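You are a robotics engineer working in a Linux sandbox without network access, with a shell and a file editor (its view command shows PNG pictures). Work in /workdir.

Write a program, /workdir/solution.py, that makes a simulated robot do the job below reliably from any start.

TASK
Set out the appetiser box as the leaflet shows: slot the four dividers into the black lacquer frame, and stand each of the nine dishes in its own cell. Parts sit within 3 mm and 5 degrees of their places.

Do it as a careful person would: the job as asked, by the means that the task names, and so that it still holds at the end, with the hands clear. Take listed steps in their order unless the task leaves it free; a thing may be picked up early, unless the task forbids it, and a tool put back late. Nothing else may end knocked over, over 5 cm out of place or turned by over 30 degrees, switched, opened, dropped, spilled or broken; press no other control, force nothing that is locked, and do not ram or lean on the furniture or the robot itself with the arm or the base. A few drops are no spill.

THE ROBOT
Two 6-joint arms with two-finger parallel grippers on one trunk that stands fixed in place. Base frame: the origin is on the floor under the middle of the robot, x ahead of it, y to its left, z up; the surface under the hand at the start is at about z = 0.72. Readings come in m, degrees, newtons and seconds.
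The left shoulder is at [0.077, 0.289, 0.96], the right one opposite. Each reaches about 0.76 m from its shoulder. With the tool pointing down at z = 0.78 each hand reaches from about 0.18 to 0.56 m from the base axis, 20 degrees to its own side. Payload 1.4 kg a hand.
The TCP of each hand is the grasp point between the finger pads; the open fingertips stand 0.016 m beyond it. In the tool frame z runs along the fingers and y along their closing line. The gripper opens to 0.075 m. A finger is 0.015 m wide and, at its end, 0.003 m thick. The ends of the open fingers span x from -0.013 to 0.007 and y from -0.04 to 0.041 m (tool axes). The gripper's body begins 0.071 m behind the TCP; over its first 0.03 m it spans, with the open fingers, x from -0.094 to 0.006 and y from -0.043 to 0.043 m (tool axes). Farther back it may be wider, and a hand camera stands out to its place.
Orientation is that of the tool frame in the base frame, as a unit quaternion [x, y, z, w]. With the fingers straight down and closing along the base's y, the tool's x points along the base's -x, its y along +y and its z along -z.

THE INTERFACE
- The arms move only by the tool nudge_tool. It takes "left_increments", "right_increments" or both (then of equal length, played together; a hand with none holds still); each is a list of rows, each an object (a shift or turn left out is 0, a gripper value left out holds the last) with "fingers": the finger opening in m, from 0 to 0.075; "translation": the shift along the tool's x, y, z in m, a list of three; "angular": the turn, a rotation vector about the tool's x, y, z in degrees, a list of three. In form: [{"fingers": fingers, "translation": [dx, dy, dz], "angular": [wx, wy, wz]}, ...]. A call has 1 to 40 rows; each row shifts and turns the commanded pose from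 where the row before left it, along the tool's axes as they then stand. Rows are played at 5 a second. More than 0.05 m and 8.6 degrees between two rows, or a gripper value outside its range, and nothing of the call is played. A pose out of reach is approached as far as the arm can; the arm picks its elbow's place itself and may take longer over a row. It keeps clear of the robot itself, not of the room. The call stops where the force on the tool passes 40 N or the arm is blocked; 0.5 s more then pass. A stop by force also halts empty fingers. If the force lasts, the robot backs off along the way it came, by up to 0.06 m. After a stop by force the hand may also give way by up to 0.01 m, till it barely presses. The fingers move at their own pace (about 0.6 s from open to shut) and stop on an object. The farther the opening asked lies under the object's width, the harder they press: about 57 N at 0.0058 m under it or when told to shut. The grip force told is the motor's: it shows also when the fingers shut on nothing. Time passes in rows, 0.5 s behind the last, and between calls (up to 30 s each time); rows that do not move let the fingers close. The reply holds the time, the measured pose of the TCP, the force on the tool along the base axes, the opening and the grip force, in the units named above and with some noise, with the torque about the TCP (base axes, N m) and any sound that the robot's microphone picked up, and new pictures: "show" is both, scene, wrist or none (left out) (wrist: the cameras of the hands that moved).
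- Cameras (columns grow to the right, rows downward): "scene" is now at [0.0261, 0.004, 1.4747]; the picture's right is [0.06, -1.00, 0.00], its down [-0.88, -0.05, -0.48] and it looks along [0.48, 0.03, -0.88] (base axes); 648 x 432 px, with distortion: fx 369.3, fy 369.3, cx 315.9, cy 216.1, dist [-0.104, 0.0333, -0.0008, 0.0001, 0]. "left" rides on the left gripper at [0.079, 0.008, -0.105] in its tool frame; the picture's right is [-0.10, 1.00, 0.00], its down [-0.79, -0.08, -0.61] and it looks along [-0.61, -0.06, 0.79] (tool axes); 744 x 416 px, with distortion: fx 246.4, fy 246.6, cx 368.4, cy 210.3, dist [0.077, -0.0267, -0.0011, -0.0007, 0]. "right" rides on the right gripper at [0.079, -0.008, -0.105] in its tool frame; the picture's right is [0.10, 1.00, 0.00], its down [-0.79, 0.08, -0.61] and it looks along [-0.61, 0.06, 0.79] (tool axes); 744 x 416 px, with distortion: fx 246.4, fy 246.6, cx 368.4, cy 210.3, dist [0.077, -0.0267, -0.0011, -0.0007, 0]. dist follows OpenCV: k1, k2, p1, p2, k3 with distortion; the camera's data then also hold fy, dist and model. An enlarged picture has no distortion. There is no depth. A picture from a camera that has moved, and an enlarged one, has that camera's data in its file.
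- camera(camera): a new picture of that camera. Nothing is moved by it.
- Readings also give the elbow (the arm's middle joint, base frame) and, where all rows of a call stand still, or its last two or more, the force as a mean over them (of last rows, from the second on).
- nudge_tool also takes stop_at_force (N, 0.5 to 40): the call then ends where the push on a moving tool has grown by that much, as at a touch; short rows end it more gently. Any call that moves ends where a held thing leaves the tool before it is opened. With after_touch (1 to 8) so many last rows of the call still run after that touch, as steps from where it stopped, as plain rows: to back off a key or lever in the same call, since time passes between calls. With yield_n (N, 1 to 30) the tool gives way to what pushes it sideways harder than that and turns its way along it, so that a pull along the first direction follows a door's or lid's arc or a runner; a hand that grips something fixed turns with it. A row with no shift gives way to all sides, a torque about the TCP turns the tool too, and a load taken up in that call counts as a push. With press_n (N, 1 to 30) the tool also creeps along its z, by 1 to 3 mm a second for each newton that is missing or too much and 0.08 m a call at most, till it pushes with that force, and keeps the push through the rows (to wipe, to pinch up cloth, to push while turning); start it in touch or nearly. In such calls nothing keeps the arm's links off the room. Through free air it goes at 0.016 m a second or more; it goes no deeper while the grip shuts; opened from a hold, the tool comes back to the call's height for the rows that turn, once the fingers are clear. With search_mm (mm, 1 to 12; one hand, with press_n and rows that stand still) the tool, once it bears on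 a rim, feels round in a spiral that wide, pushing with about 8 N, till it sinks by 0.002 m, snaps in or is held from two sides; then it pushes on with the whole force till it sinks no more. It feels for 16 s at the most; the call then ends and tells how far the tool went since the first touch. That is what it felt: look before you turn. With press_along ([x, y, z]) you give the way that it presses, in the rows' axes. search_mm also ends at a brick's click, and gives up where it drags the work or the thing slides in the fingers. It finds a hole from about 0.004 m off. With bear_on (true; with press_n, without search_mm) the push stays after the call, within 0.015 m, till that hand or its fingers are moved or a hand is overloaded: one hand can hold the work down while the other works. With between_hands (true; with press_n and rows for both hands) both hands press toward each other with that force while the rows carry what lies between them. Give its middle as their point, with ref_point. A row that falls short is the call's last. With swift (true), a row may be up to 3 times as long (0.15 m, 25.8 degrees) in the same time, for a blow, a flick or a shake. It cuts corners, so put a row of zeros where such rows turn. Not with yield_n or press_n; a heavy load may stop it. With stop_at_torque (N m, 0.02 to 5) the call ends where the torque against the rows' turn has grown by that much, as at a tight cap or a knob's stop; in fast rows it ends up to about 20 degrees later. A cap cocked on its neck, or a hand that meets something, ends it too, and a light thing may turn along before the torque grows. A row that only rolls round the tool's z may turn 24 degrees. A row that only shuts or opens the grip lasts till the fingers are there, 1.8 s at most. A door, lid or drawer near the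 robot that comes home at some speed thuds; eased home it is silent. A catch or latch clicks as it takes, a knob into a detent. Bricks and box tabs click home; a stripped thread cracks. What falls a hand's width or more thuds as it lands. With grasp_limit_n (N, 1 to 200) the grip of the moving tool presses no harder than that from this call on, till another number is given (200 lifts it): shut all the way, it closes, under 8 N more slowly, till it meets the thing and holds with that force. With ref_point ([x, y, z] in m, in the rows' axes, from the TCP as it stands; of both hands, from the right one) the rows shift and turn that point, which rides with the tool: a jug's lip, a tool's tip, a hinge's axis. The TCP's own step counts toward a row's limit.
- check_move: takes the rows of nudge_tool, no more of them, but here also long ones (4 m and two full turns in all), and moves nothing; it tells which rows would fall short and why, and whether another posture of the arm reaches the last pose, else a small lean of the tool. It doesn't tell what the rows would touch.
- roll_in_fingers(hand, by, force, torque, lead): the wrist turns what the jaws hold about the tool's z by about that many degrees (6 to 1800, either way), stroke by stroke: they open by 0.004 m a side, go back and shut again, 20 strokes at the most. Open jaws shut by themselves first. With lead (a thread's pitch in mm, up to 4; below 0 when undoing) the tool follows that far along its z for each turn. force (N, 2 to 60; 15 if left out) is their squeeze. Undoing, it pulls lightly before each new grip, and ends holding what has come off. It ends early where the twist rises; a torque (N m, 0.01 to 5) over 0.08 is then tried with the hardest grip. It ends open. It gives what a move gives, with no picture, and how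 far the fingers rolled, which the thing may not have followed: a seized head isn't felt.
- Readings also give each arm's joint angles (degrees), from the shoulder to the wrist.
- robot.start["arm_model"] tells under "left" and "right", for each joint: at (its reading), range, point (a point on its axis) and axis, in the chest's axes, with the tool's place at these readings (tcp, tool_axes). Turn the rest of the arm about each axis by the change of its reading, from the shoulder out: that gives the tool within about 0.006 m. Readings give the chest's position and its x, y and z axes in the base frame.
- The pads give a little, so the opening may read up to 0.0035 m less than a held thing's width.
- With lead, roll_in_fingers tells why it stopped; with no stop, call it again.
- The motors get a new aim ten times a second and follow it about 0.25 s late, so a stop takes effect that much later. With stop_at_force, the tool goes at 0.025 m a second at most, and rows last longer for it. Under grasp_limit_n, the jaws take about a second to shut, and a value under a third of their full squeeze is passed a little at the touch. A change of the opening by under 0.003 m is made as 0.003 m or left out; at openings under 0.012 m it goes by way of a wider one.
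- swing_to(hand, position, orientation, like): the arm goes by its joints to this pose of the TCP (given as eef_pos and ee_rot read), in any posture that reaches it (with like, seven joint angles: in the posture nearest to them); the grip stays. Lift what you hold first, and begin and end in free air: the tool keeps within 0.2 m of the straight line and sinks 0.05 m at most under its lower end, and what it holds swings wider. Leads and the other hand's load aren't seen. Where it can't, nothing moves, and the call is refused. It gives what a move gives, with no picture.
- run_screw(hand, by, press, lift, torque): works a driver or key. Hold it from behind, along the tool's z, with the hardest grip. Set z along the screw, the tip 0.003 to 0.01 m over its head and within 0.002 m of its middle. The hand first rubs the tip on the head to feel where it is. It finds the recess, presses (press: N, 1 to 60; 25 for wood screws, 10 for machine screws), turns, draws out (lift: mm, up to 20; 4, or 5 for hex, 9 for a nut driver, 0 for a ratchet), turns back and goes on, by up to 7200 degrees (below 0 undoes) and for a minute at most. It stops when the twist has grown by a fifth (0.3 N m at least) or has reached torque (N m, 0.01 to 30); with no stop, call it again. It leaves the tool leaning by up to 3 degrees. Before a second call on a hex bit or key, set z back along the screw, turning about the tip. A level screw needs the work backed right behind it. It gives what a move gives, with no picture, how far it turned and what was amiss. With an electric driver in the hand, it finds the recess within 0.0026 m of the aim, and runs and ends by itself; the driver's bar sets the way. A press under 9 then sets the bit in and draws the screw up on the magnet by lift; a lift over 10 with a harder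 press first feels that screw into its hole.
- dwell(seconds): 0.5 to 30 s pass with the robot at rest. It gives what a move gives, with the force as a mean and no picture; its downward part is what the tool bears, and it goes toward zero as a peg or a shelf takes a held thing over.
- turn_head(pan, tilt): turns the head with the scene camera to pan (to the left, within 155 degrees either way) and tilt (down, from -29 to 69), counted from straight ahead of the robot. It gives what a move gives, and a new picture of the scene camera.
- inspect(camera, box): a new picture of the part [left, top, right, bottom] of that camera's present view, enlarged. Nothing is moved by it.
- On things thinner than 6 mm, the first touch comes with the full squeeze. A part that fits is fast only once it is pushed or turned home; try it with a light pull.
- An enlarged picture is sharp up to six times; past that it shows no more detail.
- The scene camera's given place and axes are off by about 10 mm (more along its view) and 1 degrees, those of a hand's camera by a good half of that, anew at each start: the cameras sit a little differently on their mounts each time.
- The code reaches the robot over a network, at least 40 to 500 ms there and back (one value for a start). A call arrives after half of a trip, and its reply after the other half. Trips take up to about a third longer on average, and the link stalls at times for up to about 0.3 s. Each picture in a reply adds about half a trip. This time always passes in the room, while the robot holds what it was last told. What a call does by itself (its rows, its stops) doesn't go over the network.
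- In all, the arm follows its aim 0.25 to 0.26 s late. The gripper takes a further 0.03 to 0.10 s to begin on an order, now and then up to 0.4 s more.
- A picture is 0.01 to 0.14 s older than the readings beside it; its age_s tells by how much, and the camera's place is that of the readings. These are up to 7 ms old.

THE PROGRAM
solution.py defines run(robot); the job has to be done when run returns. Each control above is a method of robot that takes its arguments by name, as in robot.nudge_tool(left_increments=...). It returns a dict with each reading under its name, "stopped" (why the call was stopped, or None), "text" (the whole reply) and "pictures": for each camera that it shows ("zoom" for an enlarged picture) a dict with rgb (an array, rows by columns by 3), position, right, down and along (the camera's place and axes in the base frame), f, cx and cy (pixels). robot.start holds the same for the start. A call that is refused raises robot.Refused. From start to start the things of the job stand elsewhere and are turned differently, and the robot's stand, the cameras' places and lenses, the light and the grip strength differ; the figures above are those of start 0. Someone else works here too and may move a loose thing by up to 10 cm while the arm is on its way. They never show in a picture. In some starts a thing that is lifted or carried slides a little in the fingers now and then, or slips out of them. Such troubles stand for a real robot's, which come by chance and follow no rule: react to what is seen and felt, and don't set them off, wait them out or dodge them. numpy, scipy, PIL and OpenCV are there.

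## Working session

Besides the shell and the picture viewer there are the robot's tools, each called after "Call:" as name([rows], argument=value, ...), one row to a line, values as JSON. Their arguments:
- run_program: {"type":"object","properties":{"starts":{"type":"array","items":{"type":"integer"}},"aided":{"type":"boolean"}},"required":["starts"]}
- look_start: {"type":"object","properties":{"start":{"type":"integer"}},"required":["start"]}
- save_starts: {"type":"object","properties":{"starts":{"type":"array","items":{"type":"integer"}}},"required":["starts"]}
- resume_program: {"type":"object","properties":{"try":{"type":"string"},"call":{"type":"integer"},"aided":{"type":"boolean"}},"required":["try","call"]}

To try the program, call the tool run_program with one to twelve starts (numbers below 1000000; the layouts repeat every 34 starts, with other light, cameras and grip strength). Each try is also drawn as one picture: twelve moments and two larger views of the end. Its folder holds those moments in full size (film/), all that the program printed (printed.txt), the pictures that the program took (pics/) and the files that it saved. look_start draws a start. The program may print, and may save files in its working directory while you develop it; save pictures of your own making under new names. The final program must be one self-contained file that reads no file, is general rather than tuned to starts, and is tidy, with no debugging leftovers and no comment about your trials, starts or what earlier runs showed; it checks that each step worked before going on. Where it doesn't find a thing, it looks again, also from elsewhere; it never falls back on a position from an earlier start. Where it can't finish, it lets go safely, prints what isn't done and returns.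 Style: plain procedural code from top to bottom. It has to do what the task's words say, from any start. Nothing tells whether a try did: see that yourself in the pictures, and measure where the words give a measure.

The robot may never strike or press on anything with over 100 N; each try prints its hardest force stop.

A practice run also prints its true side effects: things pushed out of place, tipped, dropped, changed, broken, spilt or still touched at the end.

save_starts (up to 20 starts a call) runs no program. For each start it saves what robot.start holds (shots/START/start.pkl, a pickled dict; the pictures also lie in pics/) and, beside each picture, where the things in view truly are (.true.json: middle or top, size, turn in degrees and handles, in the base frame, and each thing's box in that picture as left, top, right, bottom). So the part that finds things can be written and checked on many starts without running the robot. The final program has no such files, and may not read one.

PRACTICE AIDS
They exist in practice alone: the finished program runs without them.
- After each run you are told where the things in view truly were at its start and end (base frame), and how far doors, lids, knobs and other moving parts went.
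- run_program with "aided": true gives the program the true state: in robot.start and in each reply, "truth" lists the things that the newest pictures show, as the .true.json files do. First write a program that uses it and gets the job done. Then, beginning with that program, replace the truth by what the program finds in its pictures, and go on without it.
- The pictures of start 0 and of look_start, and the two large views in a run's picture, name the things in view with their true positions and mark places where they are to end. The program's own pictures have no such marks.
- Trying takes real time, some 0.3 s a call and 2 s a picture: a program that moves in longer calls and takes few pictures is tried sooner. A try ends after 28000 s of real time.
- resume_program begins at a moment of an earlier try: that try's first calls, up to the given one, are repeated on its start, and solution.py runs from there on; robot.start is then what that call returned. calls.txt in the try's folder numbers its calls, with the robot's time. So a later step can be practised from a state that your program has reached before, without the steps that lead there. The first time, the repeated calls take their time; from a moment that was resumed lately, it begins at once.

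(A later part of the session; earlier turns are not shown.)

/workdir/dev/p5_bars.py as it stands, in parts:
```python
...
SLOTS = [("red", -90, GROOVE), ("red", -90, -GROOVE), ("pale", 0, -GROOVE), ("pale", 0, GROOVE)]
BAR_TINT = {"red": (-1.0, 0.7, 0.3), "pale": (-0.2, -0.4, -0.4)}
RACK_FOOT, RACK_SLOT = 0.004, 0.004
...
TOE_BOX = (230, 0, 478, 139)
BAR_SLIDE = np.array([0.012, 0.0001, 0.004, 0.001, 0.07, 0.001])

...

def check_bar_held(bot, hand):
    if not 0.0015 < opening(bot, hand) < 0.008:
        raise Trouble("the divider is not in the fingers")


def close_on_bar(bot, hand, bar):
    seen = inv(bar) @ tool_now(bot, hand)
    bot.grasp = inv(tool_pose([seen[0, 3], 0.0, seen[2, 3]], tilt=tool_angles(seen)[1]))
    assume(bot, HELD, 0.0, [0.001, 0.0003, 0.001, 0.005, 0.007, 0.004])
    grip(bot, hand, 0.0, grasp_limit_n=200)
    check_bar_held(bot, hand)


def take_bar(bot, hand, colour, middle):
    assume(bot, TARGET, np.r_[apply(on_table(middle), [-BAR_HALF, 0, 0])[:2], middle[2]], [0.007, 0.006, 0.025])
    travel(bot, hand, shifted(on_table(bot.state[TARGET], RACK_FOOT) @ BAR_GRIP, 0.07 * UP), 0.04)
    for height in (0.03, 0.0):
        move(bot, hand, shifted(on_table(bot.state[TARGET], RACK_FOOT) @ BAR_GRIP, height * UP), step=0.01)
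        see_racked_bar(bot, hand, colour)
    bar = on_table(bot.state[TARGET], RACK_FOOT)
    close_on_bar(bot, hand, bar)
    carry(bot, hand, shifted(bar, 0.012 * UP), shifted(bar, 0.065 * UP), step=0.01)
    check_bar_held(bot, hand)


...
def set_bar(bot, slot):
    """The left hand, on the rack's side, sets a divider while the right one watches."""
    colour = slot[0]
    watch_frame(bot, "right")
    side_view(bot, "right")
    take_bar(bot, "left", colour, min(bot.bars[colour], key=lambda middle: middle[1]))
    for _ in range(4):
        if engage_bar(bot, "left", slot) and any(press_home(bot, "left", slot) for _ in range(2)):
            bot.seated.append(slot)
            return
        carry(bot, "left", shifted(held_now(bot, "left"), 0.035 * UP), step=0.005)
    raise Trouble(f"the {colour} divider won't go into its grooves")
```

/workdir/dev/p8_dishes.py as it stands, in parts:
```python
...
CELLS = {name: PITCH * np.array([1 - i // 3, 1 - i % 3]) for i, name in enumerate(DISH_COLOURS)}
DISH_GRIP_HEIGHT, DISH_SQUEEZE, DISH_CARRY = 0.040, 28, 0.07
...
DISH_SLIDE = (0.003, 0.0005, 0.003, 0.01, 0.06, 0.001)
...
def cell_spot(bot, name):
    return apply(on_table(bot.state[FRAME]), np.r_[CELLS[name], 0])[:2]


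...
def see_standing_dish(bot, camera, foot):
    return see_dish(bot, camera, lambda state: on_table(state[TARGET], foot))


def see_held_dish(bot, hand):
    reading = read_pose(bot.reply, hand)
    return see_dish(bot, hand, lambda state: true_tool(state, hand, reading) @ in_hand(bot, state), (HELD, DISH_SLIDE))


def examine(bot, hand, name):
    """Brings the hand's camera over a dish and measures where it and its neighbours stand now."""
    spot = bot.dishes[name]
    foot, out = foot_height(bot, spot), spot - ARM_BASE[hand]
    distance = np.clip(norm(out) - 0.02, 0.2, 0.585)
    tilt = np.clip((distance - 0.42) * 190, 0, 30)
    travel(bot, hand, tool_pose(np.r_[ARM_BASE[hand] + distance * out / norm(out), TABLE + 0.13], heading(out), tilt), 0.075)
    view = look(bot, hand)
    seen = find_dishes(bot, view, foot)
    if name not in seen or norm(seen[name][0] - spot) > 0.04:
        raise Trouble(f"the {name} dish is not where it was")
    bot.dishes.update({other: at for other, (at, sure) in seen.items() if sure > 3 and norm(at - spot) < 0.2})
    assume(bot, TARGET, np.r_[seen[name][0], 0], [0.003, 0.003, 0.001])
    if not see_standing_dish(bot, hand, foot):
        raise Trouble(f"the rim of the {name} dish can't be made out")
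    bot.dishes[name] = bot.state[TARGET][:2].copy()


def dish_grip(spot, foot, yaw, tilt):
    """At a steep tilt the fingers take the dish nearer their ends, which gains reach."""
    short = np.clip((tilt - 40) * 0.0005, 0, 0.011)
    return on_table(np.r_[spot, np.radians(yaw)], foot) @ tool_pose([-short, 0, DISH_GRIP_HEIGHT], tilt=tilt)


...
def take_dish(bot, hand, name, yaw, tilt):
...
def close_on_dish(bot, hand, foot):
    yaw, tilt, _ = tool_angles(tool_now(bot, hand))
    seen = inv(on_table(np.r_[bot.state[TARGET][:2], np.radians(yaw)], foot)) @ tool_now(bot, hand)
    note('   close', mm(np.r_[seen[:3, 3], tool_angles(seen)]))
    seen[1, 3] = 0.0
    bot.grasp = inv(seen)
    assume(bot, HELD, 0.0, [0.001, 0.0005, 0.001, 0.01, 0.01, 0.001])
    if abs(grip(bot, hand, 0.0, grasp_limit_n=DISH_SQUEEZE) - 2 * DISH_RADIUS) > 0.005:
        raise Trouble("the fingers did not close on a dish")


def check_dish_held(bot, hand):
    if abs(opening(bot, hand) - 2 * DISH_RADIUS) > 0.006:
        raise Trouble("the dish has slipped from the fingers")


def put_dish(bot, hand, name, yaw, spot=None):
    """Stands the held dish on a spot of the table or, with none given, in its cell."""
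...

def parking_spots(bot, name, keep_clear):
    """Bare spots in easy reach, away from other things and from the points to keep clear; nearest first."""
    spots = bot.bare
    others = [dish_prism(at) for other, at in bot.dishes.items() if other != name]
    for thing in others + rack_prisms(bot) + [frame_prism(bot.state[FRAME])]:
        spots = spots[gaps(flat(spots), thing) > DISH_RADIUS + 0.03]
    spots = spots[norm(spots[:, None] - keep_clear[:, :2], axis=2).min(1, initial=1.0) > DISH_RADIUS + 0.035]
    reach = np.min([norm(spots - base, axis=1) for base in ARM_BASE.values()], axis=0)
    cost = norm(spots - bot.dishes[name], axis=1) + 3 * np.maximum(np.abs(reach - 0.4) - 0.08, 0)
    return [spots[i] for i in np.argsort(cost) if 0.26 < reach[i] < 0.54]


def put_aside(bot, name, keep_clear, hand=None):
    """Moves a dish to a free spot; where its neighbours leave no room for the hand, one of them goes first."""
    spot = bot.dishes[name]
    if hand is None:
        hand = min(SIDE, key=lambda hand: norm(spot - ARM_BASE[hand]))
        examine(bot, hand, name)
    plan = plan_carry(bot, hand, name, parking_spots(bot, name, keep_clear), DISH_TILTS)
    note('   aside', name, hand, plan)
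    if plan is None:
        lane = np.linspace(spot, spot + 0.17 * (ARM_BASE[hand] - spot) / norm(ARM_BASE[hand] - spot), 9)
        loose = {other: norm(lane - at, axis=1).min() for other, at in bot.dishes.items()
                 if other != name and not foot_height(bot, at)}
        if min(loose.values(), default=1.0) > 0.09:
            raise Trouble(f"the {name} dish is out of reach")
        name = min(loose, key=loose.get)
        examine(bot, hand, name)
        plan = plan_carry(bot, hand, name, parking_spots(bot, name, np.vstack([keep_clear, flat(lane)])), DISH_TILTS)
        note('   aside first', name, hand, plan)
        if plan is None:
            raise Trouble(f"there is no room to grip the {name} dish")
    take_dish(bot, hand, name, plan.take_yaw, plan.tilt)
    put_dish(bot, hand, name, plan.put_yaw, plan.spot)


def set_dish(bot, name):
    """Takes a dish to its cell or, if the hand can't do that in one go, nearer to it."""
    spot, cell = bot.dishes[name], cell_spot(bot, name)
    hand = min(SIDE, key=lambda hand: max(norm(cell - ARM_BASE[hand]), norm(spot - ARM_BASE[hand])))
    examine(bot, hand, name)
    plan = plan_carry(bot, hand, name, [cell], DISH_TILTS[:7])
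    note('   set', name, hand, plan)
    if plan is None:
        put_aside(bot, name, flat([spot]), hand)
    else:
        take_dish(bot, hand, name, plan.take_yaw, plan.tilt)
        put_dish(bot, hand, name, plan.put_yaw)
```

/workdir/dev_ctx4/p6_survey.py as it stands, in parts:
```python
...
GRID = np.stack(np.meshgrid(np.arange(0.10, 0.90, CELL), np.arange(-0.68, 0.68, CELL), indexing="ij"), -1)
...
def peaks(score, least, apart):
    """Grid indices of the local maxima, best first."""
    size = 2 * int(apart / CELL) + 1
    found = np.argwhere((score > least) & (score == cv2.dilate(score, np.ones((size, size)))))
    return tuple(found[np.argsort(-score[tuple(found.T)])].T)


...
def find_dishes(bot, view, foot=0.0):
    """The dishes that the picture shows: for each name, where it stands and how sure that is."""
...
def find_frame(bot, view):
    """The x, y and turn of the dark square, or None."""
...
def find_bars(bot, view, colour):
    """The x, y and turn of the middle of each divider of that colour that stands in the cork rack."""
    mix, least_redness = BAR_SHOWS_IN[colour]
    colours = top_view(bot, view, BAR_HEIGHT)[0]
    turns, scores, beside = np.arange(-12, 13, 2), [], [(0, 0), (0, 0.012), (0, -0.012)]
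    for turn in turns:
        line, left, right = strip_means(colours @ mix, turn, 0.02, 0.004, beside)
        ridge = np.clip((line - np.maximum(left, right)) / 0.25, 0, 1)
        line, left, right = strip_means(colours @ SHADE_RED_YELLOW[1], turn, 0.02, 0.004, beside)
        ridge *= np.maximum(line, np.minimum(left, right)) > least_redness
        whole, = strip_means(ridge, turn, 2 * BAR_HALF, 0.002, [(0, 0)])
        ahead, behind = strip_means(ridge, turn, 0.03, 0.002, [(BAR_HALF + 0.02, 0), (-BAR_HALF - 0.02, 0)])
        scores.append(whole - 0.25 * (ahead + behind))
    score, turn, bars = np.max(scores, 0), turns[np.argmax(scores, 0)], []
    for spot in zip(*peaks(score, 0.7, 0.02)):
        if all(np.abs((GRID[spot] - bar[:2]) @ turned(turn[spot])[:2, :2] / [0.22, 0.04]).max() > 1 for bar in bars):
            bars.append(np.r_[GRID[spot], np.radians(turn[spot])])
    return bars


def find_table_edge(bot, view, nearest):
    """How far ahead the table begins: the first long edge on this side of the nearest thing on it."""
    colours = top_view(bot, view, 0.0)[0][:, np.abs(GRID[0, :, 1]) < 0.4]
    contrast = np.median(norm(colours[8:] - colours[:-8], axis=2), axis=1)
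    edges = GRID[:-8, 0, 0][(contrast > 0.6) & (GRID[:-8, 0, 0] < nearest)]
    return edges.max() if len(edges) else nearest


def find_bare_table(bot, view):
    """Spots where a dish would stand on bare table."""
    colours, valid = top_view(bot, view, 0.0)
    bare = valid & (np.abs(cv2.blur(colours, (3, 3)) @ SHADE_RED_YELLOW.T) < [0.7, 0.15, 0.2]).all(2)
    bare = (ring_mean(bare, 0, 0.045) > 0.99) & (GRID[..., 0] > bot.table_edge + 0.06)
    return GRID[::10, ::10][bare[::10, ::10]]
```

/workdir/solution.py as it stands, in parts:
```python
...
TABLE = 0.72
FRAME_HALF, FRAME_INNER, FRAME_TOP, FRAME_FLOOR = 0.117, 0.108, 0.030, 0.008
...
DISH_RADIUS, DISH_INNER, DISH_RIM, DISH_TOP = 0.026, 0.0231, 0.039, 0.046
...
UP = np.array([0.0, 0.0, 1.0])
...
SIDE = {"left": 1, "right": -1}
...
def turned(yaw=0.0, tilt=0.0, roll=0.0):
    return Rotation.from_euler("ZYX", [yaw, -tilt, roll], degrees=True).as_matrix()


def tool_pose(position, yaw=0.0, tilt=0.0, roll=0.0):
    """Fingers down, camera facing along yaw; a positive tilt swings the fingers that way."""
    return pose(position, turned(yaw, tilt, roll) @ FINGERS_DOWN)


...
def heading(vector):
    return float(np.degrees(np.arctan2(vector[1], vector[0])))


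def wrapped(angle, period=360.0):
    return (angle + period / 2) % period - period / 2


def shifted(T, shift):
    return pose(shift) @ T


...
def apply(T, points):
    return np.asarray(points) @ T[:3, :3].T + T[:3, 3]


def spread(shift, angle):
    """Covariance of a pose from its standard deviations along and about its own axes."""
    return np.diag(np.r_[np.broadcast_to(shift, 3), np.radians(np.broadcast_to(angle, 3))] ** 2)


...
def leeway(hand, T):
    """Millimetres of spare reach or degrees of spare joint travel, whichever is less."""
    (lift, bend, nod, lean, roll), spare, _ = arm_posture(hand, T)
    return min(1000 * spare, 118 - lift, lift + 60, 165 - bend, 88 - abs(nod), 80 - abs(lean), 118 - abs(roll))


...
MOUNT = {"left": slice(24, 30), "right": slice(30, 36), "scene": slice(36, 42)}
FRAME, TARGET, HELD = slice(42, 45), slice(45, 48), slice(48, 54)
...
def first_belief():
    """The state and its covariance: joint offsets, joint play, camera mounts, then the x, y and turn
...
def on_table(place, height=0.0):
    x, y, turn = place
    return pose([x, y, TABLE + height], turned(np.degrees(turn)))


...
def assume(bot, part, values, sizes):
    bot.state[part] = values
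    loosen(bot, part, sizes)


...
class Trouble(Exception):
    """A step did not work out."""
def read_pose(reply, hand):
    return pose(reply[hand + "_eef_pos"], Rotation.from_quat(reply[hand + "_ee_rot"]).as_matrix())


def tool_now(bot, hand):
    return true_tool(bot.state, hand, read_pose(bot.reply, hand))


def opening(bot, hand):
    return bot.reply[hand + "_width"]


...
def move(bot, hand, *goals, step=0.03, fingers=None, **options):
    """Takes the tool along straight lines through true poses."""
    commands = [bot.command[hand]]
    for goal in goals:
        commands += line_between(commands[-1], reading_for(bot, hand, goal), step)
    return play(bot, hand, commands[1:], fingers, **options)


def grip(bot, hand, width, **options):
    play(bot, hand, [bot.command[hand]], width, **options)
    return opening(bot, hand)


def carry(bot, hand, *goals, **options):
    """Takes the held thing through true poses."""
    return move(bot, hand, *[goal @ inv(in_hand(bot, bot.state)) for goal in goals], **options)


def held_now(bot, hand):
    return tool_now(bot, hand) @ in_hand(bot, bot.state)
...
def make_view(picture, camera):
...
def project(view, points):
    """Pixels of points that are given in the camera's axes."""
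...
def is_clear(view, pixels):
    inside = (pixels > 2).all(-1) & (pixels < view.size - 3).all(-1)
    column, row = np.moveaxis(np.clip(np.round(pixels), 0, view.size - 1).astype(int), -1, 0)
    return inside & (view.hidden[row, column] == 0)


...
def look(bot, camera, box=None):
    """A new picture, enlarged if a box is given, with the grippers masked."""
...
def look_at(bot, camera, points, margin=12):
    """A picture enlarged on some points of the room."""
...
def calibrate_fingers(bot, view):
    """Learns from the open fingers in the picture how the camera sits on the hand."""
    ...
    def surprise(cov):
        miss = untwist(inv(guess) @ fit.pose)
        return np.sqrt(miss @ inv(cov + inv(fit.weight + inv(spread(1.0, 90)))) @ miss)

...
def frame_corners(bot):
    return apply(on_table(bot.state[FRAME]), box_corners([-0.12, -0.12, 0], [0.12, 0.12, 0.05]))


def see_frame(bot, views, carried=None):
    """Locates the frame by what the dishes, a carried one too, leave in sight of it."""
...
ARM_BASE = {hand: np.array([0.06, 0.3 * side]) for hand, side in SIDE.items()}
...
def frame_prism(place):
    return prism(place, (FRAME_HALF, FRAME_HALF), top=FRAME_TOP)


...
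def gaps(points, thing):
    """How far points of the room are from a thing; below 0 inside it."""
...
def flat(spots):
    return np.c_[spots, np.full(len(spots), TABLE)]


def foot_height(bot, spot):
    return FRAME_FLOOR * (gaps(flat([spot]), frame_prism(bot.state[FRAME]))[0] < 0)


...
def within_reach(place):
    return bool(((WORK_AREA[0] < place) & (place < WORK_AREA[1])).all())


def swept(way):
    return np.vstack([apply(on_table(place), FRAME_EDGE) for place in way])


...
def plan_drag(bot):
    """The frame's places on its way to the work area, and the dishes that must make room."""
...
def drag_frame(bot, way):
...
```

```bash
cd /workdir && python3 - <<'EOF'
def sub(f,a,b):
    s=open(f).read(); assert s.count(a)==1,(f,a,s.count(a)); open(f,'w').write(s.replace(a,b))
sub('dev/p5_bars.py','BAR_SLIDE = np.array([0.012,','BAR_SLIDE = np.array([0.008,')
sub('dev/p5_bars.py','''def check_bar_held(bot, hand):
    if not 0.0015 < opening(bot, hand) < 0.008:
        raise Trouble("the divider is not in the fingers")
''','''def holds_bar(bot, hand):
    return bot.bar_from is not None and hand == "left" and 0.0015 < opening(bot, hand) < 0.008


def check_bar_held(bot, hand):
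    if not holds_bar(bot, hand):
        raise Trouble("the divider is not in the fingers")
''')
sub('dev/p5_bars.py','''    bar = on_table(bot.state[TARGET], RACK_FOOT)
    close_on_bar(bot, hand, bar)
''','''    bar = bot.bar_from = on_table(bot.state[TARGET], RACK_FOOT)
    close_on_bar(bot, hand, bar)
''')
sub('dev/p5_bars.py','''    take_bar(bot, "left", colour, min(bot.bars[colour], key=lambda middle: middle[1]))
''','''    if not holds_bar(bot, "left"):
        if not bot.bars[colour]:
            raise Trouble(f"no {colour} divider is to be seen in the rack")
        take_bar(bot, "left", colour, min(bot.bars[colour], key=lambda middle: middle[1]))
''')
sub('dev/p5_bars.py','''            bot.seated.append(slot)
''','''            bot.seated.append(slot)
            bot.bar_from = None
''')

sub('dev/p6_survey.py','''    for spot in zip(*peaks(score, 0.7, 0.02)):
''','''    score *= gaps(flat(GRID.reshape(-1, 2)), frame_prism(bot.state[FRAME])).reshape(score.shape) > 0
    for spot in zip(*peaks(score, 0.7, 0.02)):
''')

# ---- dishes
s=open('dev/p8_dishes.py').read()
a=s.index('def examine('); b=s.index('def dish_grip(')
s=s[:a]+'''def viewpoints(hand, spot):
    """Poses from which the hand's camera sees a spot of the table well."""
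    out = spot - ARM_BASE[hand]
    tilt = np.clip((norm(out) - 0.44) * 190, 0, 30)
    over = ARM_BASE[hand] + min(norm(out), 0.605) * out / norm(out)
    poses = [tool_pose(np.r_[over - 0.02 * turned(heading(out) + swing)[:2, 0], TABLE + height], heading(out) + swing, tilt)
             for swing, height in ((0, 0.13), (-40, 0.13), (40, 0.13), (0, 0.18), (-90, 0.13), (90, 0.13))]
    return [T for T in poses if leeway(hand, T) > 0][:3]


def examine(bot, hand, name):
    """Brings the hand's camera over a dish and measures where it and its neighbours stand now."""
    spot = bot.dishes[name]
    foot = foot_height(bot, spot)
    for T in viewpoints(hand, spot):
        travel(bot, hand, T, 0.075)
        seen = find_dishes(bot, look(bot, hand), foot)
        if name in seen and norm(seen[name][0] - spot) < 0.04:
            bot.dishes.update({other: at for other, (at, sure) in seen.items() if sure > 3 and norm(at - spot) < 0.2})
            assume(bot, TARGET, np.r_[seen[name][0], 0], [0.003, 0.003, 0.001])
            if see_standing_dish(bot, hand, foot):
                bot.dishes[name] = bot.state[TARGET][:2].copy()
                return
    raise Trouble(f"the {name} dish is not where it was")


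'''+s[b:]
a=s.index('def check_dish_held('); b=s.index('def parking_spots(')
s=s[:a]+'''def holds_dish(bot, hand):
    return abs(opening(bot, hand) - 2 * DISH_RADIUS) < 0.005


def carry_dish(bot, hand, *goals, step=0.03):
    arrived = carry(bot, hand, *goals, step=step)
    if not holds_dish(bot, hand):
        raise Trouble("the dish has slipped from the fingers")
    return arrived


def bring_dish(bot, hand, stand):
    """Lifts the held dish over its neighbours and brings it to 3 cm above where it is to stand."""
    start = held_now(bot, hand)
    carry_dish(bot, hand, shifted(start, 0.01 * UP), step=0.005)
    over = [shifted(T, (TABLE + DISH_CARRY - T[2, 3]) * UP) for T in (start, stand)]
    if not (carry_dish(bot, hand, *over) and carry_dish(bot, hand, shifted(stand, 0.03 * UP), step=0.015)):
        raise Trouble("the hand was stopped on its way with a dish")


def stand_dish(bot, hand, name, stand):
    """Eases the held dish down the last millimetres, lets go and rises."""
    carry_dish(bot, hand, shifted(stand, 0.004 * UP), shifted(stand, -0.003 * UP), step=0.003)
    bot.dishes[name] = held_now(bot, hand)[:2, 3]
    grip(bot, hand, 0.063 if foot_height(bot, stand[:2, 3]) else 0.07)
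    move(bot, hand, shifted(tool_now(bot, hand), 0.04 * UP), step=0.01)


def put_in_cell(bot, hand, name, yaw, aim):
    """Steers the held dish by eye to the middle of its cell, plus aim, and stands it there."""
    def stand(trim, height=0.0):
        return on_table(np.r_[cell_spot(bot, name) + aim + trim, np.radians(yaw)], FRAME_FLOOR + height)

    def miss():
        frame_seen = see_frame(bot, [look(bot, hand)], held_now(bot, hand))
        bot.cov[HELD, HELD] += np.diag(np.square(DISH_SLIDE)) / 50
        dish_seen = see_held_dish(bot, hand)
        note('   miss', mm((stand(0.0) - held_now(bot, hand))[:3, 3]), 'held', mm(np.r_[bot.state[HELD][:3], np.degrees(bot.state[HELD][3:])]), frame_seen, dish_seen)
        return frame_seen, (stand(0.0) - held_now(bot, hand))[:2, 3]

    trim = np.zeros(2)
    bring_dish(bot, hand, stand(trim))
    if not miss()[0]:
        raise Trouble("the frame is not where it was")
    for _ in range(3):
        carry_dish(bot, hand, stand(trim, 0.004), step=0.008)
        error = miss()[1]
        if norm(error) < 0.001:
            break
        trim += 0.7 * error
    stand_dish(bot, hand, name, stand(trim))


def put_on_spot(bot, hand, name, yaw, spot):
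    stand = on_table(np.r_[spot, np.radians(yaw)], foot_height(bot, spot))
    bring_dish(bot, hand, stand)
    stand_dish(bot, hand, name, stand)


def move_dish(bot, hand, name, plan, aim=None):
    """Carries out a plan, into the cell if an aim is given. After a setback the dish goes back where it stood."""
    take_dish(bot, hand, name, plan.take_yaw, plan.tilt)
    origin = bot.dishes.pop(name)
    try:
        if aim is None:
            put_on_spot(bot, hand, name, plan.put_yaw, plan.spot)
        else:
            put_in_cell(bot, hand, name, plan.put_yaw, aim)
    except Trouble:
        if holds_dish(bot, hand):
            put_on_spot(bot, hand, name, plan.take_yaw, origin)
        raise


'''+s[b:]
s=s.replace('''    if abs(grip(bot, hand, 0.0, grasp_limit_n=DISH_SQUEEZE) - 2 * DISH_RADIUS) > 0.005:
''','''    grip(bot, hand, 0.0, grasp_limit_n=DISH_SQUEEZE)
    if not holds_dish(bot, hand):
''')
s=s.replace('''    take_dish(bot, hand, name, plan.take_yaw, plan.tilt)
    put_dish(bot, hand, name, plan.put_yaw, plan.spot)
''','''    move_dish(bot, hand, name, plan)
''')
s=s.replace('''def set_dish(bot, name):''','''def set_dish(bot, name, aim):''')
s=s.replace('''        take_dish(bot, hand, name, plan.take_yaw, plan.tilt)
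        put_dish(bot, hand, name, plan.put_yaw)
''','''        move_dish(bot, hand, name, plan, aim)
''')
open('dev/p8_dishes.py','w').write(s)
EOF
cat > dev/p9_main.py <<'EOF'


# ---------------------------------------------------------------- looking over the table

HEAD_TURNS = ((0, 58), (-22, 52), (22, 52), (0, 68))


def travel(bot, hand, goal, fingers=None):
    """Takes the hand up, then over the things on the table."""
    here = tool_now(bot, hand)
    raised = [shifted(T, max(0.0, TABLE + 0.11 - T[2, 3]) * UP) for T in (here, goal)]
    move(bot, hand, raised[0])
    if not move(bot, hand, raised[1], goal, step=0.045, fingers=None if holds_bar(bot, hand) else fingers):
        raise Trouble(f"the {hand} hand was stopped on its way")


def park(bot, hand):
    rest = tool_pose([0.22, 0.45 * SIDE[hand], 1.0], 20 * SIDE[hand])
    if norm(tool_now(bot, hand)[:3, 3] - rest[:3, 3]) > 0.04:
        travel(bot, hand, rest, 0.075)


def turn_head(bot, turn):
    if bot.head != turn:
        bot.reply, bot.head = bot.robot.turn_head(pan=turn[0], tilt=turn[1]), turn
    return look(bot, "scene")


def table_views(bot):
    """Pictures of the table: from the head in several turns, then from each hand."""
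    for turn in HEAD_TURNS:
        yield turn_head(bot, turn)
    for hand, side in SIDE.items():
        for yaw in (25 * side, -10 * side, -45 * side):
            travel(bot, hand, tool_pose(np.r_[ARM_BASE[hand] + 0.36 * turned(yaw)[:2, 0], 0.98], yaw), 0.075)
            yield look(bot, hand)
        park(bot, hand)


def locate_frame(bot, view):
    place = find_frame(bot, view)
    if place is None:
        return False
    shift = place - bot.state[FRAME]
    shift[2] = np.radians(wrapped(np.degrees(shift[2]), 90))
    if norm(shift[:2]) > 0.025 or abs(shift[2]) > 0.1:
        assume(bot, FRAME, bot.state[FRAME] + shift if bot.seated else place, [0.012, 0.012, 0.05])
    return see_frame(bot, [view, look_at(bot, view.camera, frame_corners(bot))])


def add_finds(bot, view):
    """Adds the dishes and racked dividers that are still missing; tells whether all are found now."""
    for foot in (0.0, FRAME_FLOOR):
        for name, (spot, _) in find_dishes(bot, view, foot).items():
            if foot_height(bot, spot) == foot and all(norm(spot - at) > 0.035 for at in bot.dishes.values()):
                bot.dishes.setdefault(name, spot)
    for colour in BAR_TINT:
        bot.bars[colour] = max(bot.bars[colour], find_bars(bot, view, colour), key=len)
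    bars = sum(map(len, bot.bars.values())) + len(bot.seated) + holds_bar(bot, "left")
    return len(bot.dishes) == len(CELLS) and bars >= len(SLOTS)


def survey(bot):
    """Finds everything anew, looking from one place after another until nothing is missing."""
    for hand in SIDE:
        park(bot, hand)
    bot.cov[MOUNT["scene"], MOUNT["scene"]] += spread(0.003, 0.05)
    bot.dishes, bot.bars, frame_seen = {}, {colour: [] for colour in BAR_TINT}, False
    for view in table_views(bot):
        frame_seen = frame_seen or locate_frame(bot, view)
        if frame_seen and add_finds(bot, view):
            break
    note('   survey', view.camera, bot.head, len(bot.dishes), [len(b) for b in bot.bars.values()], bot.state[FRAME])
    if not frame_seen:
        raise Trouble("the frame is not to be seen")
    for hand in SIDE:
        park(bot, hand)
    if view.camera != "scene" or bot.head != HEAD_TURNS[0]:
        view = turn_head(bot, HEAD_TURNS[0])
    if not bot.seated and not holds_bar(bot, "left"):
        bot.rack = [place for places in bot.bars.values() for place in places]
    if bot.table_edge is None:
        nearest = min([spot[0] - DISH_RADIUS for spot in bot.dishes.values()] + [frame_corners(bot)[:, 0].min()])
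        bot.table_edge = find_table_edge(bot, view, nearest)
    bot.bare = find_bare_table(bot, view)


def calibration_poses(hand, centre):
    out, side = centre - ARM_BASE[hand], SIDE[hand]
    for aside, swing, short, height, lean in ((0, 0, 0.15, 0.21, 60), (15, -45, 0.07, 0.15, 50), (-4, 35, 0.07, 0.15, 50)):
        spot = ARM_BASE[hand] + min(norm(out) - short, 0.47) * turned(heading(out) + aside * side)[:2, 0]
        tilt = lean - heading([norm(centre - spot) + 0.24, height + 0.05])
        yield tool_pose(np.r_[spot, TABLE + height], heading(out) + swing * side, tilt, -swing * side / 5)


def calibrate_arm(bot, hand):
    """Looks at the frame from several sides, which tells how far off the arm's readings are."""
    seen = 0
    for T in calibration_poses(hand, bot.state[FRAME][:2]):
        travel(bot, hand, T, 0.075)
        view = look(bot, hand)
        calibrate_fingers(bot, view)
        seen += see_frame(bot, [view, look_at(bot, hand, frame_corners(bot), 25)])
    park(bot, hand)
    if seen < 2:
        raise Trouble(f"the {hand} hand's camera does not find the frame")
    bot.calibrated.add(hand)


# ---------------------------------------------------------------- the job

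SETBACKS, CORRECTIONS, TOLERANCE = 15, 3, 0.003


def new_bot(robot):
    """All that is known of the robot and the table."""
    state, cov = first_belief()
    lens = {camera: make_view(picture, camera) for camera, picture in robot.start["pictures"].items()}
    command = {hand: read_pose(robot.start, hand) for hand in SIDE}
    bot = SimpleNamespace(
        robot=robot, reply=robot.start, state=state, cov=cov, lens=lens, command=command, head=None,
        mount={hand: inv(command[hand]) @ lens[hand].pose for hand in SIDE},
        last_look={hand: lens[hand].pose for hand in SIDE}, calibrated=set(), grasp=np.eye(4),
        table_edge=None, bare=None, rack=[], bars={}, bar_from=None, seated=[],
        dishes={}, corrections=dict.fromkeys(CELLS, 0), standing=set())
    for hand in SIDE:
        calibrate_fingers(bot, lens[hand])
    return bot


def bring_frame(bot):
    """Draws the frame to where both hands reach all of it, moving dishes that are in its way."""
    for _ in range(12):
        if bot.seated or holds_bar(bot, "left") or within_reach(bot.state[FRAME]):
            return
        way, blocking = plan_drag(bot)
        note('== frame', bot.state[FRAME], blocking)
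        if blocking:
            put_aside(bot, blocking[0], swept(way))
        else:
            drag_frame(bot, way)
        survey(bot)
    raise Trouble("the frame is still out of reach")


def dish_miss(bot, name):
    """The way from the middle of its cell to a dish as the head sees it, or None if it is not in there."""
    if name not in bot.dishes:
        raise Trouble(f"the {name} dish is not to be seen")
    if norm(bot.dishes[name] - cell_spot(bot, name)) > 0.02:
        return None
    assume(bot, TARGET, np.r_[bot.dishes[name], 0], [0.003, 0.003, 0.001])
    if not see_standing_dish(bot, "scene", FRAME_FLOOR):
        return None
    note('   HEAD', name, mm(np.r_[(bot.state[TARGET][:2] - cell_spot(bot, name)) @ on_table(bot.state[FRAME])[:2, :2], 0]))
    return bot.state[TARGET][:2] - cell_spot(bot, name)


def serve_dish(bot, name):
    """Works on a dish until it is seen to stand in its place; tells whether anything had to be moved."""
    bot.standing.discard(name)
    for moves in range(8):
        miss, corrections = dish_miss(bot, name), bot.corrections[name]
        if miss is not None and norm(miss) < TOLERANCE * (0.7 + 0.3 * min(corrections / CORRECTIONS, 1)):
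            bot.standing.add(name)
            return moves > 0
        note('==', name, bot.state[FRAME])
        bot.corrections[name] += miss is not None
        set_dish(bot, name, -0.4 * miss if miss is not None and norm(miss) < 0.004 else np.zeros(2))
        survey(bot)
    raise Trouble(f"the {name} dish won't stand in its place")


def do_job(bot):
    """Goes on from wherever the job stands, in the leaflet's order."""
    survey(bot)
    for hand in SIDE:
        if hand not in bot.calibrated:
            calibrate_arm(bot, hand)
            survey(bot)
    bring_frame(bot)
    for slot in SLOTS[len(bot.seated):]:
        note('== bar', slot, bot.state[FRAME])
        set_bar(bot, slot)
        survey(bot)
    while any([serve_dish(bot, name) for name in CELLS]):
        pass


def back_off(bot):
    """Opens each hand, unless it has a divider, and raises it."""
    for hand in SIDE:
        if not holds_bar(bot, hand):
            grip(bot, hand, min(max(opening(bot, hand) + 0.011, 0.024), 0.075))
        here = tool_now(bot, hand)
        move(bot, hand, shifted(here, max(0.0, TABLE + 0.11 - here[2, 3]) * UP), step=0.01)


def give_up(bot):
    """Takes a held divider back to the rack, parks the hands and tells what is left."""
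    if holds_bar(bot, "left"):
        carry(bot, "left", shifted(bot.bar_from, 0.08 * UP), shifted(bot.bar_from, 0.02 * UP))
        carry(bot, "left", bot.bar_from, step=0.004)
        bot.bar_from = None
        back_off(bot)
    left = [f"a {colour} divider" for colour, _, _ in SLOTS[len(bot.seated):]]
    print("Not done:", ", ".join(left + [f"the {name} dish" for name in CELLS if name not in bot.standing]))


def run(robot):
    bot = new_bot(robot)
    for _ in range(SETBACKS):
        try:
            do_job(bot)
            print("The four dividers are in and the nine dishes stand in their cells.")
            return
        except (Trouble, robot.Refused) as trouble:
            print("Setback:", trouble)
            back_off(bot)
    give_up(bot)
EOF
cat > dev/dbg.py <<'EOF'
import pickle,sys
np.set_printoptions(precision=4,suppress=True,linewidth=170)
DBG={'n':0,'save':True,'keep':True,'log':None,'short':[]}
def note(*a):
    if DBG['log'] is None: print(*a)
    else: print(*a,file=DBG['log'],flush=True)
def debug(views,fit,outline,surprise,guess,expected,jump,spans):
    f=sys._getframe(2); tag=f.f_code.co_name
    if tag=='see_dish': tag=f.f_back.f_code.co_name
    tag=tag[4:]+'_'+views[0].camera[0]
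    DBG['n']+=1
    if DBG.get('say',1): note(f"   [{DBG['n']}] {tag} found={fit.found} share={fit.share:.2f} surprise={surprise[0]:.1f}/{surprise[1]:.1f}")
    if not DBG['save']: return
    E=outline(inv(fit.pose)[:3,3])
    if DBG.get('keep') and (fit.share<0.62 or surprise[1]>4): pickle.dump(dict(views=[{k:(cv2.imencode('.png',x)[1] if k in('rgb','hidden') else x) for k,x in vars(v).items() if k!='tone'} for v in views],E=E,guess=guess,expected=expected,jump=jump,spans=spans,fit=vars(fit)),open(f"f{DBG['n']:03d}_{tag}.pkl",'wb'))
    for i,v in enumerate(views):
        im=(255*(v.rgb/255.)**0.7).astype(np.uint8)[...,::-1].copy()
        X=apply(fit.pose,E[:,:3]); uv=project(v,X[X[:,2]>0.02]); ok=is_clear(v,uv)
        for u,o in zip(uv,ok):
            if (np.abs(u)<2000).all(): cv2.circle(im,tuple(np.round(u*16).astype(int).tolist()),12,(0,255,0) if o else (255,0,255),-1,cv2.LINE_AA,4)
        cv2.imwrite(f"d{DBG['n']:03d}_{tag}{i}.jpg",im,[cv2.IMWRITE_JPEG_QUALITY,80])
def truth(r,name): return [t for t in r['truth'] if name in t['name']]
def mm(p): return np.r_[np.array(p[:3])*1000,p[3:]].round(2)
class Proxy:
    def __init__(s,r): s.r=r; s.n=0; s.start=r.start; s.Refused=r.Refused
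    def __getattr__(s,k):
        def call(**a):
            s.n+=1; f=sys._getframe(1); names=[]
            while f and len(names)<5: names.append(f.f_code.co_name); f=f.f_back
            r=getattr(s.r,k)(**a)
            if 'truth' in r: s.truth=r['truth']
            if k=='nudge_tool':
                h='left' if 'left_increments' in a else 'right'
                extra=[l for l in r['text'].split('\n') if l and not l.startswith(('time_s','left_','right_','chest','head pan'))]
                note(f"      #{s.n} {r['time_s']}s {h[0]} {[n for n in names if n not in('play','move','carry','<genexpr>','<listcomp>')][:2]} {len(a[h+'_increments'])} p={r[h+'_eef_pos']} w={r[h+'_width']} g={r[h+'_finger_force']} F={r[h+'_ft_force']}",'STOP '+str(r['stopped']) if r['stopped'] else '','TEXT '+' '.join(extra) if extra else '')
            return r
        return call
EOF
cat > dev/e12.py <<'EOF'
job=run
def run(robot):
    global print
    DBG['log']=open('log.txt','w'); plain=print
    def both(*a,**k):
        plain(*a,**k)
        if 'file' not in k: plain('PRINT',*a,file=DBG['log'],flush=True)
    print=both
    job(Proxy(robot))
EOF
bash tools/mk.sh e12; python3 -c "import ast;ast.parse(open('solution.py').read())"; python3 -m pyflakes solution.py 2>&1 | head; df -h /workdir | tail -1; du -sh runs
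```

```text
python3.13: No module named pyflakes
/dev/vda        252G  4.6G   77G   6% /
3.1G	runs
```

Call:
run_program(starts=[36,42,34], aided=true)

```text
start 36: the program ran to its end; ended at 712 s after 380 calls; force stops 0; side effects: none; picture: runs/024_start36/film.png
truly, at the start (base frame, m): lacquer frame middle [0.45, -0.031, 0.735], turned -86.0 degrees; red divider middle [0.39, 0.298, 0.735], turned 0.0 degrees; pale divider middle [0.39, 0.246, 0.735], turned 0.0 degrees; red divider middle [0.39, 0.194, 0.735], turned 0.0 degrees; pale divider middle [0.39, 0.142, 0.735], turned 0.0 degrees; edamame dish middle [0.608, -0.342, 0.742], turned 167.0 degrees; tofu dish middle [0.505, -0.355, 0.742], turned 154.0 degrees; pumpkin dish middle [0.486, -0.21, 0.742], turned 71.0 degrees; black bean dish middle [0.386, -0.283, 0.742], turned 103.0 degrees; radish dish middle [0.342, -0.37, 0.742], turned 106.0 degrees; roe dish middle [0.247, -0.154, 0.742], turned 110.0 degrees; omelette dish middle [0.231, -0.393, 0.742], turned 145.0 degrees; cucumber dish middle [0.257, -0.299, 0.742], turned -105.0 degrees; plum dish middle [0.336, -0.498, 0.742], turned -51.0 degrees
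truly, at the end (base frame, m): lacquer frame middle [0.45, -0.031, 0.735], turned -86.0 degrees; red divider middle [0.414, -0.033, 0.739], turned -86.0 degrees; pale divider middle [0.39, 0.246, 0.735], turned 0.0 degrees; red divider middle [0.487, -0.028, 0.739], turned -86.0 degrees; pale divider middle [0.384, 0.139, 0.738], turned 0.0 degrees; edamame dish middle [0.608, -0.342, 0.742], turned 167.0 degrees; tofu dish middle [0.505, -0.355, 0.742], turned 154.0 degrees; pumpkin dish middle [0.486, -0.21, 0.742], turned 71.0 degrees; black bean dish middle [0.386, -0.283, 0.742], turned 103.0 degrees; radish dish middle [0.342, -0.37, 0.742], turned 106.0 degrees; roe dish middle [0.247, -0.154, 0.742], turned 110.0 degrees; omelette dish middle [0.231, -0.393, 0.742], turned 145.0 degrees; cucumber dish middle [0.257, -0.299, 0.742], turned -105.0 degrees; plum dish middle [0.336, -0.498, 0.742], turned -51.0 degrees; appetiser leaflet middle [0.727, -0.024, 0.853], turned -94.0 degrees
Setback: the divider is not in the fingers
Setback: the pale divider is not where it was
Setback: the pale divider is not where it was
Setback: the pale divider is not where it was
Setback: the pale divider is not where it was
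Setback: the pale divider is not where it was
Setback: the pale divider is not where it was
Setback: the pale divider is not where it was
Setback: the pale divider is not where it was
Setback: the pale divider is not where it was
Setback: the pale divider is not where it was
Setback: the pale divider is not where it was
Setback: the pale divider is not where it was
Setback: the pale divider is not where it was
Setback: the pale divider is not where it was
Not done: a pale divider, a pale divider, the edamame dish, the tofu dish, the pumpkin dish, the black bean dish, the radish dish, the roe dish, the omelette dish, the cucumber dish, the plum dish

start 42: the program ran to its end; ended at 848 s after 597 calls; force stops 0; side effects: none; picture: runs/024_start42/film.png
truly, at the start (base frame, m): lacquer frame middle [0.619, 0.015, 0.735], turned -97.0 degrees; red divider middle [0.54, 0.348, 0.735], turned 0.0 degrees; pale divider middle [0.54, 0.296, 0.735], turned 0.0 degrees; red divider middle [0.54, 0.244, 0.735], turned 0.0 degrees; pale divider middle [0.54, 0.192, 0.735], turned 0.0 degrees; edamame dish middle [0.428, -0.224, 0.742], turned -77.0 degrees; tofu dish middle [0.559, -0.346, 0.742], turned -109.0 degrees; pumpkin dish middle [0.39, -0.046, 0.742], turned -87.0 degrees; black bean dish middle [0.679, -0.183, 0.742], turned 135.0 degrees; radish dish middle [0.456, -0.432, 0.742], turned -44.0 degrees; roe dish middle [0.783, -0.203, 0.742], turned 144.0 degrees; omelette dish middle [0.657, -0.342, 0.742], turned -178.0 degrees; cucumber dish middle [0.358, -0.132, 0.742], turned -113.0 degrees; plum dish middle [0.747, -0.386, 0.742], turned 47.0 degrees; sushi boat leaflet middle [0.53, 0.791, 0.873], turned 180.0 degrees
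truly, at the end (base frame, m): lacquer frame middle [0.443, -0.027, 0.735], turned -91.0 degrees; red divider middle [0.407, -0.026, 0.739], turned -91.0 degrees; pale divider middle [0.444, 0.01, 0.739], turned -1.0 degrees; red divider middle [0.48, -0.028, 0.739], turned -91.0 degrees; pale divider middle [0.443, -0.064, 0.739], turned -1.0 degrees; edamame dish middle [0.52, 0.045, 0.75], turned -51.0 degrees; tofu dish middle [0.516, -0.03, 0.75], turned -73.0 degrees; pumpkin dish middle [0.516, -0.102, 0.75], turned -101.0 degrees; black bean dish middle [0.445, 0.048, 0.75], turned 166.0 degrees; radish dish middle [0.445, -0.028, 0.75], turned 9.0 degrees; roe dish middle [0.442, -0.1, 0.75], turned 154.0 degrees; omelette dish middle [0.372, 0.049, 0.75], turned -126.0 degrees; cucumber dish middle [0.372, -0.025, 0.75], turned -101.0 degrees; plum dish middle [0.368, -0.1, 0.75], turned 87.0 degrees
The four dividers are in and the nine dishes stand in their cells.

start 34: the program ran to its end; ended at 891 s after 509 calls; force stops 0; side effects: none; picture: runs/024_start34/film.png
truly, at the start (base frame, m): lacquer frame middle [0.568, 0.118, 0.735], turned -61.0 degrees; red divider middle [0.44, 0.448, 0.735], turned 0.0 degrees; pale divider middle [0.44, 0.396, 0.735], turned 0.0 degrees; red divider middle [0.44, 0.344, 0.735], turned 0.0 degrees; pale divider middle [0.44, 0.292, 0.735], turned 0.0 degrees; edamame dish middle [0.352, 0.022, 0.742], turned 22.0 degrees; tofu dish middle [0.521, -0.239, 0.742], turned 68.0 degrees; pumpkin dish middle [0.528, -0.114, 0.742], turned 108.0 degrees; black bean dish middle [0.702, -0.133, 0.742], turned -114.0 degrees; radish dish middle [0.349, -0.197, 0.742], turned 91.0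 degrees; roe dish middle [0.553, -0.362, 0.742], turned -81.0 degrees; omelette dish middle [0.36, 0.1, 0.742], turned 174.0 degrees; cucumber dish middle [0.264, -0.071, 0.742], turned 132.0 degrees; plum dish middle [0.419, -0.106, 0.742], turned 139.0 degrees; sushi boat leaflet middle [0.43, 0.891, 0.873], turned 180.0 degrees
truly, at the end (base frame, m): lacquer frame middle [0.457, -0.007, 0.735], turned -90.0 degrees; red divider middle [0.42, -0.007, 0.739], turned -90.0 degrees; pale divider middle [0.44, 0.396, 0.735], turned 0.0 degrees; red divider middle [0.494, -0.007, 0.739], turned -90.0 degrees; pale divider middle [0.458, -0.044, 0.739], turned 0.0 degrees; edamame dish middle [0.432, -0.244, 0.742], turned 20.0 degrees; tofu dish middle [0.521, -0.239, 0.742], turned 68.0 degrees; pumpkin dish middle [0.471, -0.326, 0.742], turned 82.0 degrees; black bean dish middle [0.702, -0.133, 0.742], turned -114.0 degrees; radish dish middle [0.349, -0.197, 0.742], turned 91.0 degrees; omelette dish middle [0.339, 0.192, 0.742], turned -172.0 degrees; cucumber dish middle [0.264, -0.071, 0.742], turned 132.0 degrees; plum dish middle [0.393, -0.325, 0.742], turned 106.0 degrees
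Setback: the pale divider is not where it was
Setback: the pale divider is not where it was
Setback: the pale divider is not where it was
Setback: the pale divider is not where it was
Setback: the pale divider is not where it was
Setback: the pale divider is not where it was
Setback: the pale divider is not where it was
Setback: the pale divider is not where it was
Setback: the pale divider is not where it was
Setback: the pale divider is not where it was
Setback: the pale divider is not where it was
Setback: the pale divider is not where it was
Setback: the pale divider is not where it was
Setback: the pale divider is not where it was
Setback: the pale divider is not where it was
Not done: a pale divider, the edamame dish, the tofu dish, the pumpkin dish, the black bean dish, the radish dish, the roe dish, the omelette dish, the cucumber dish, the plum dish
```

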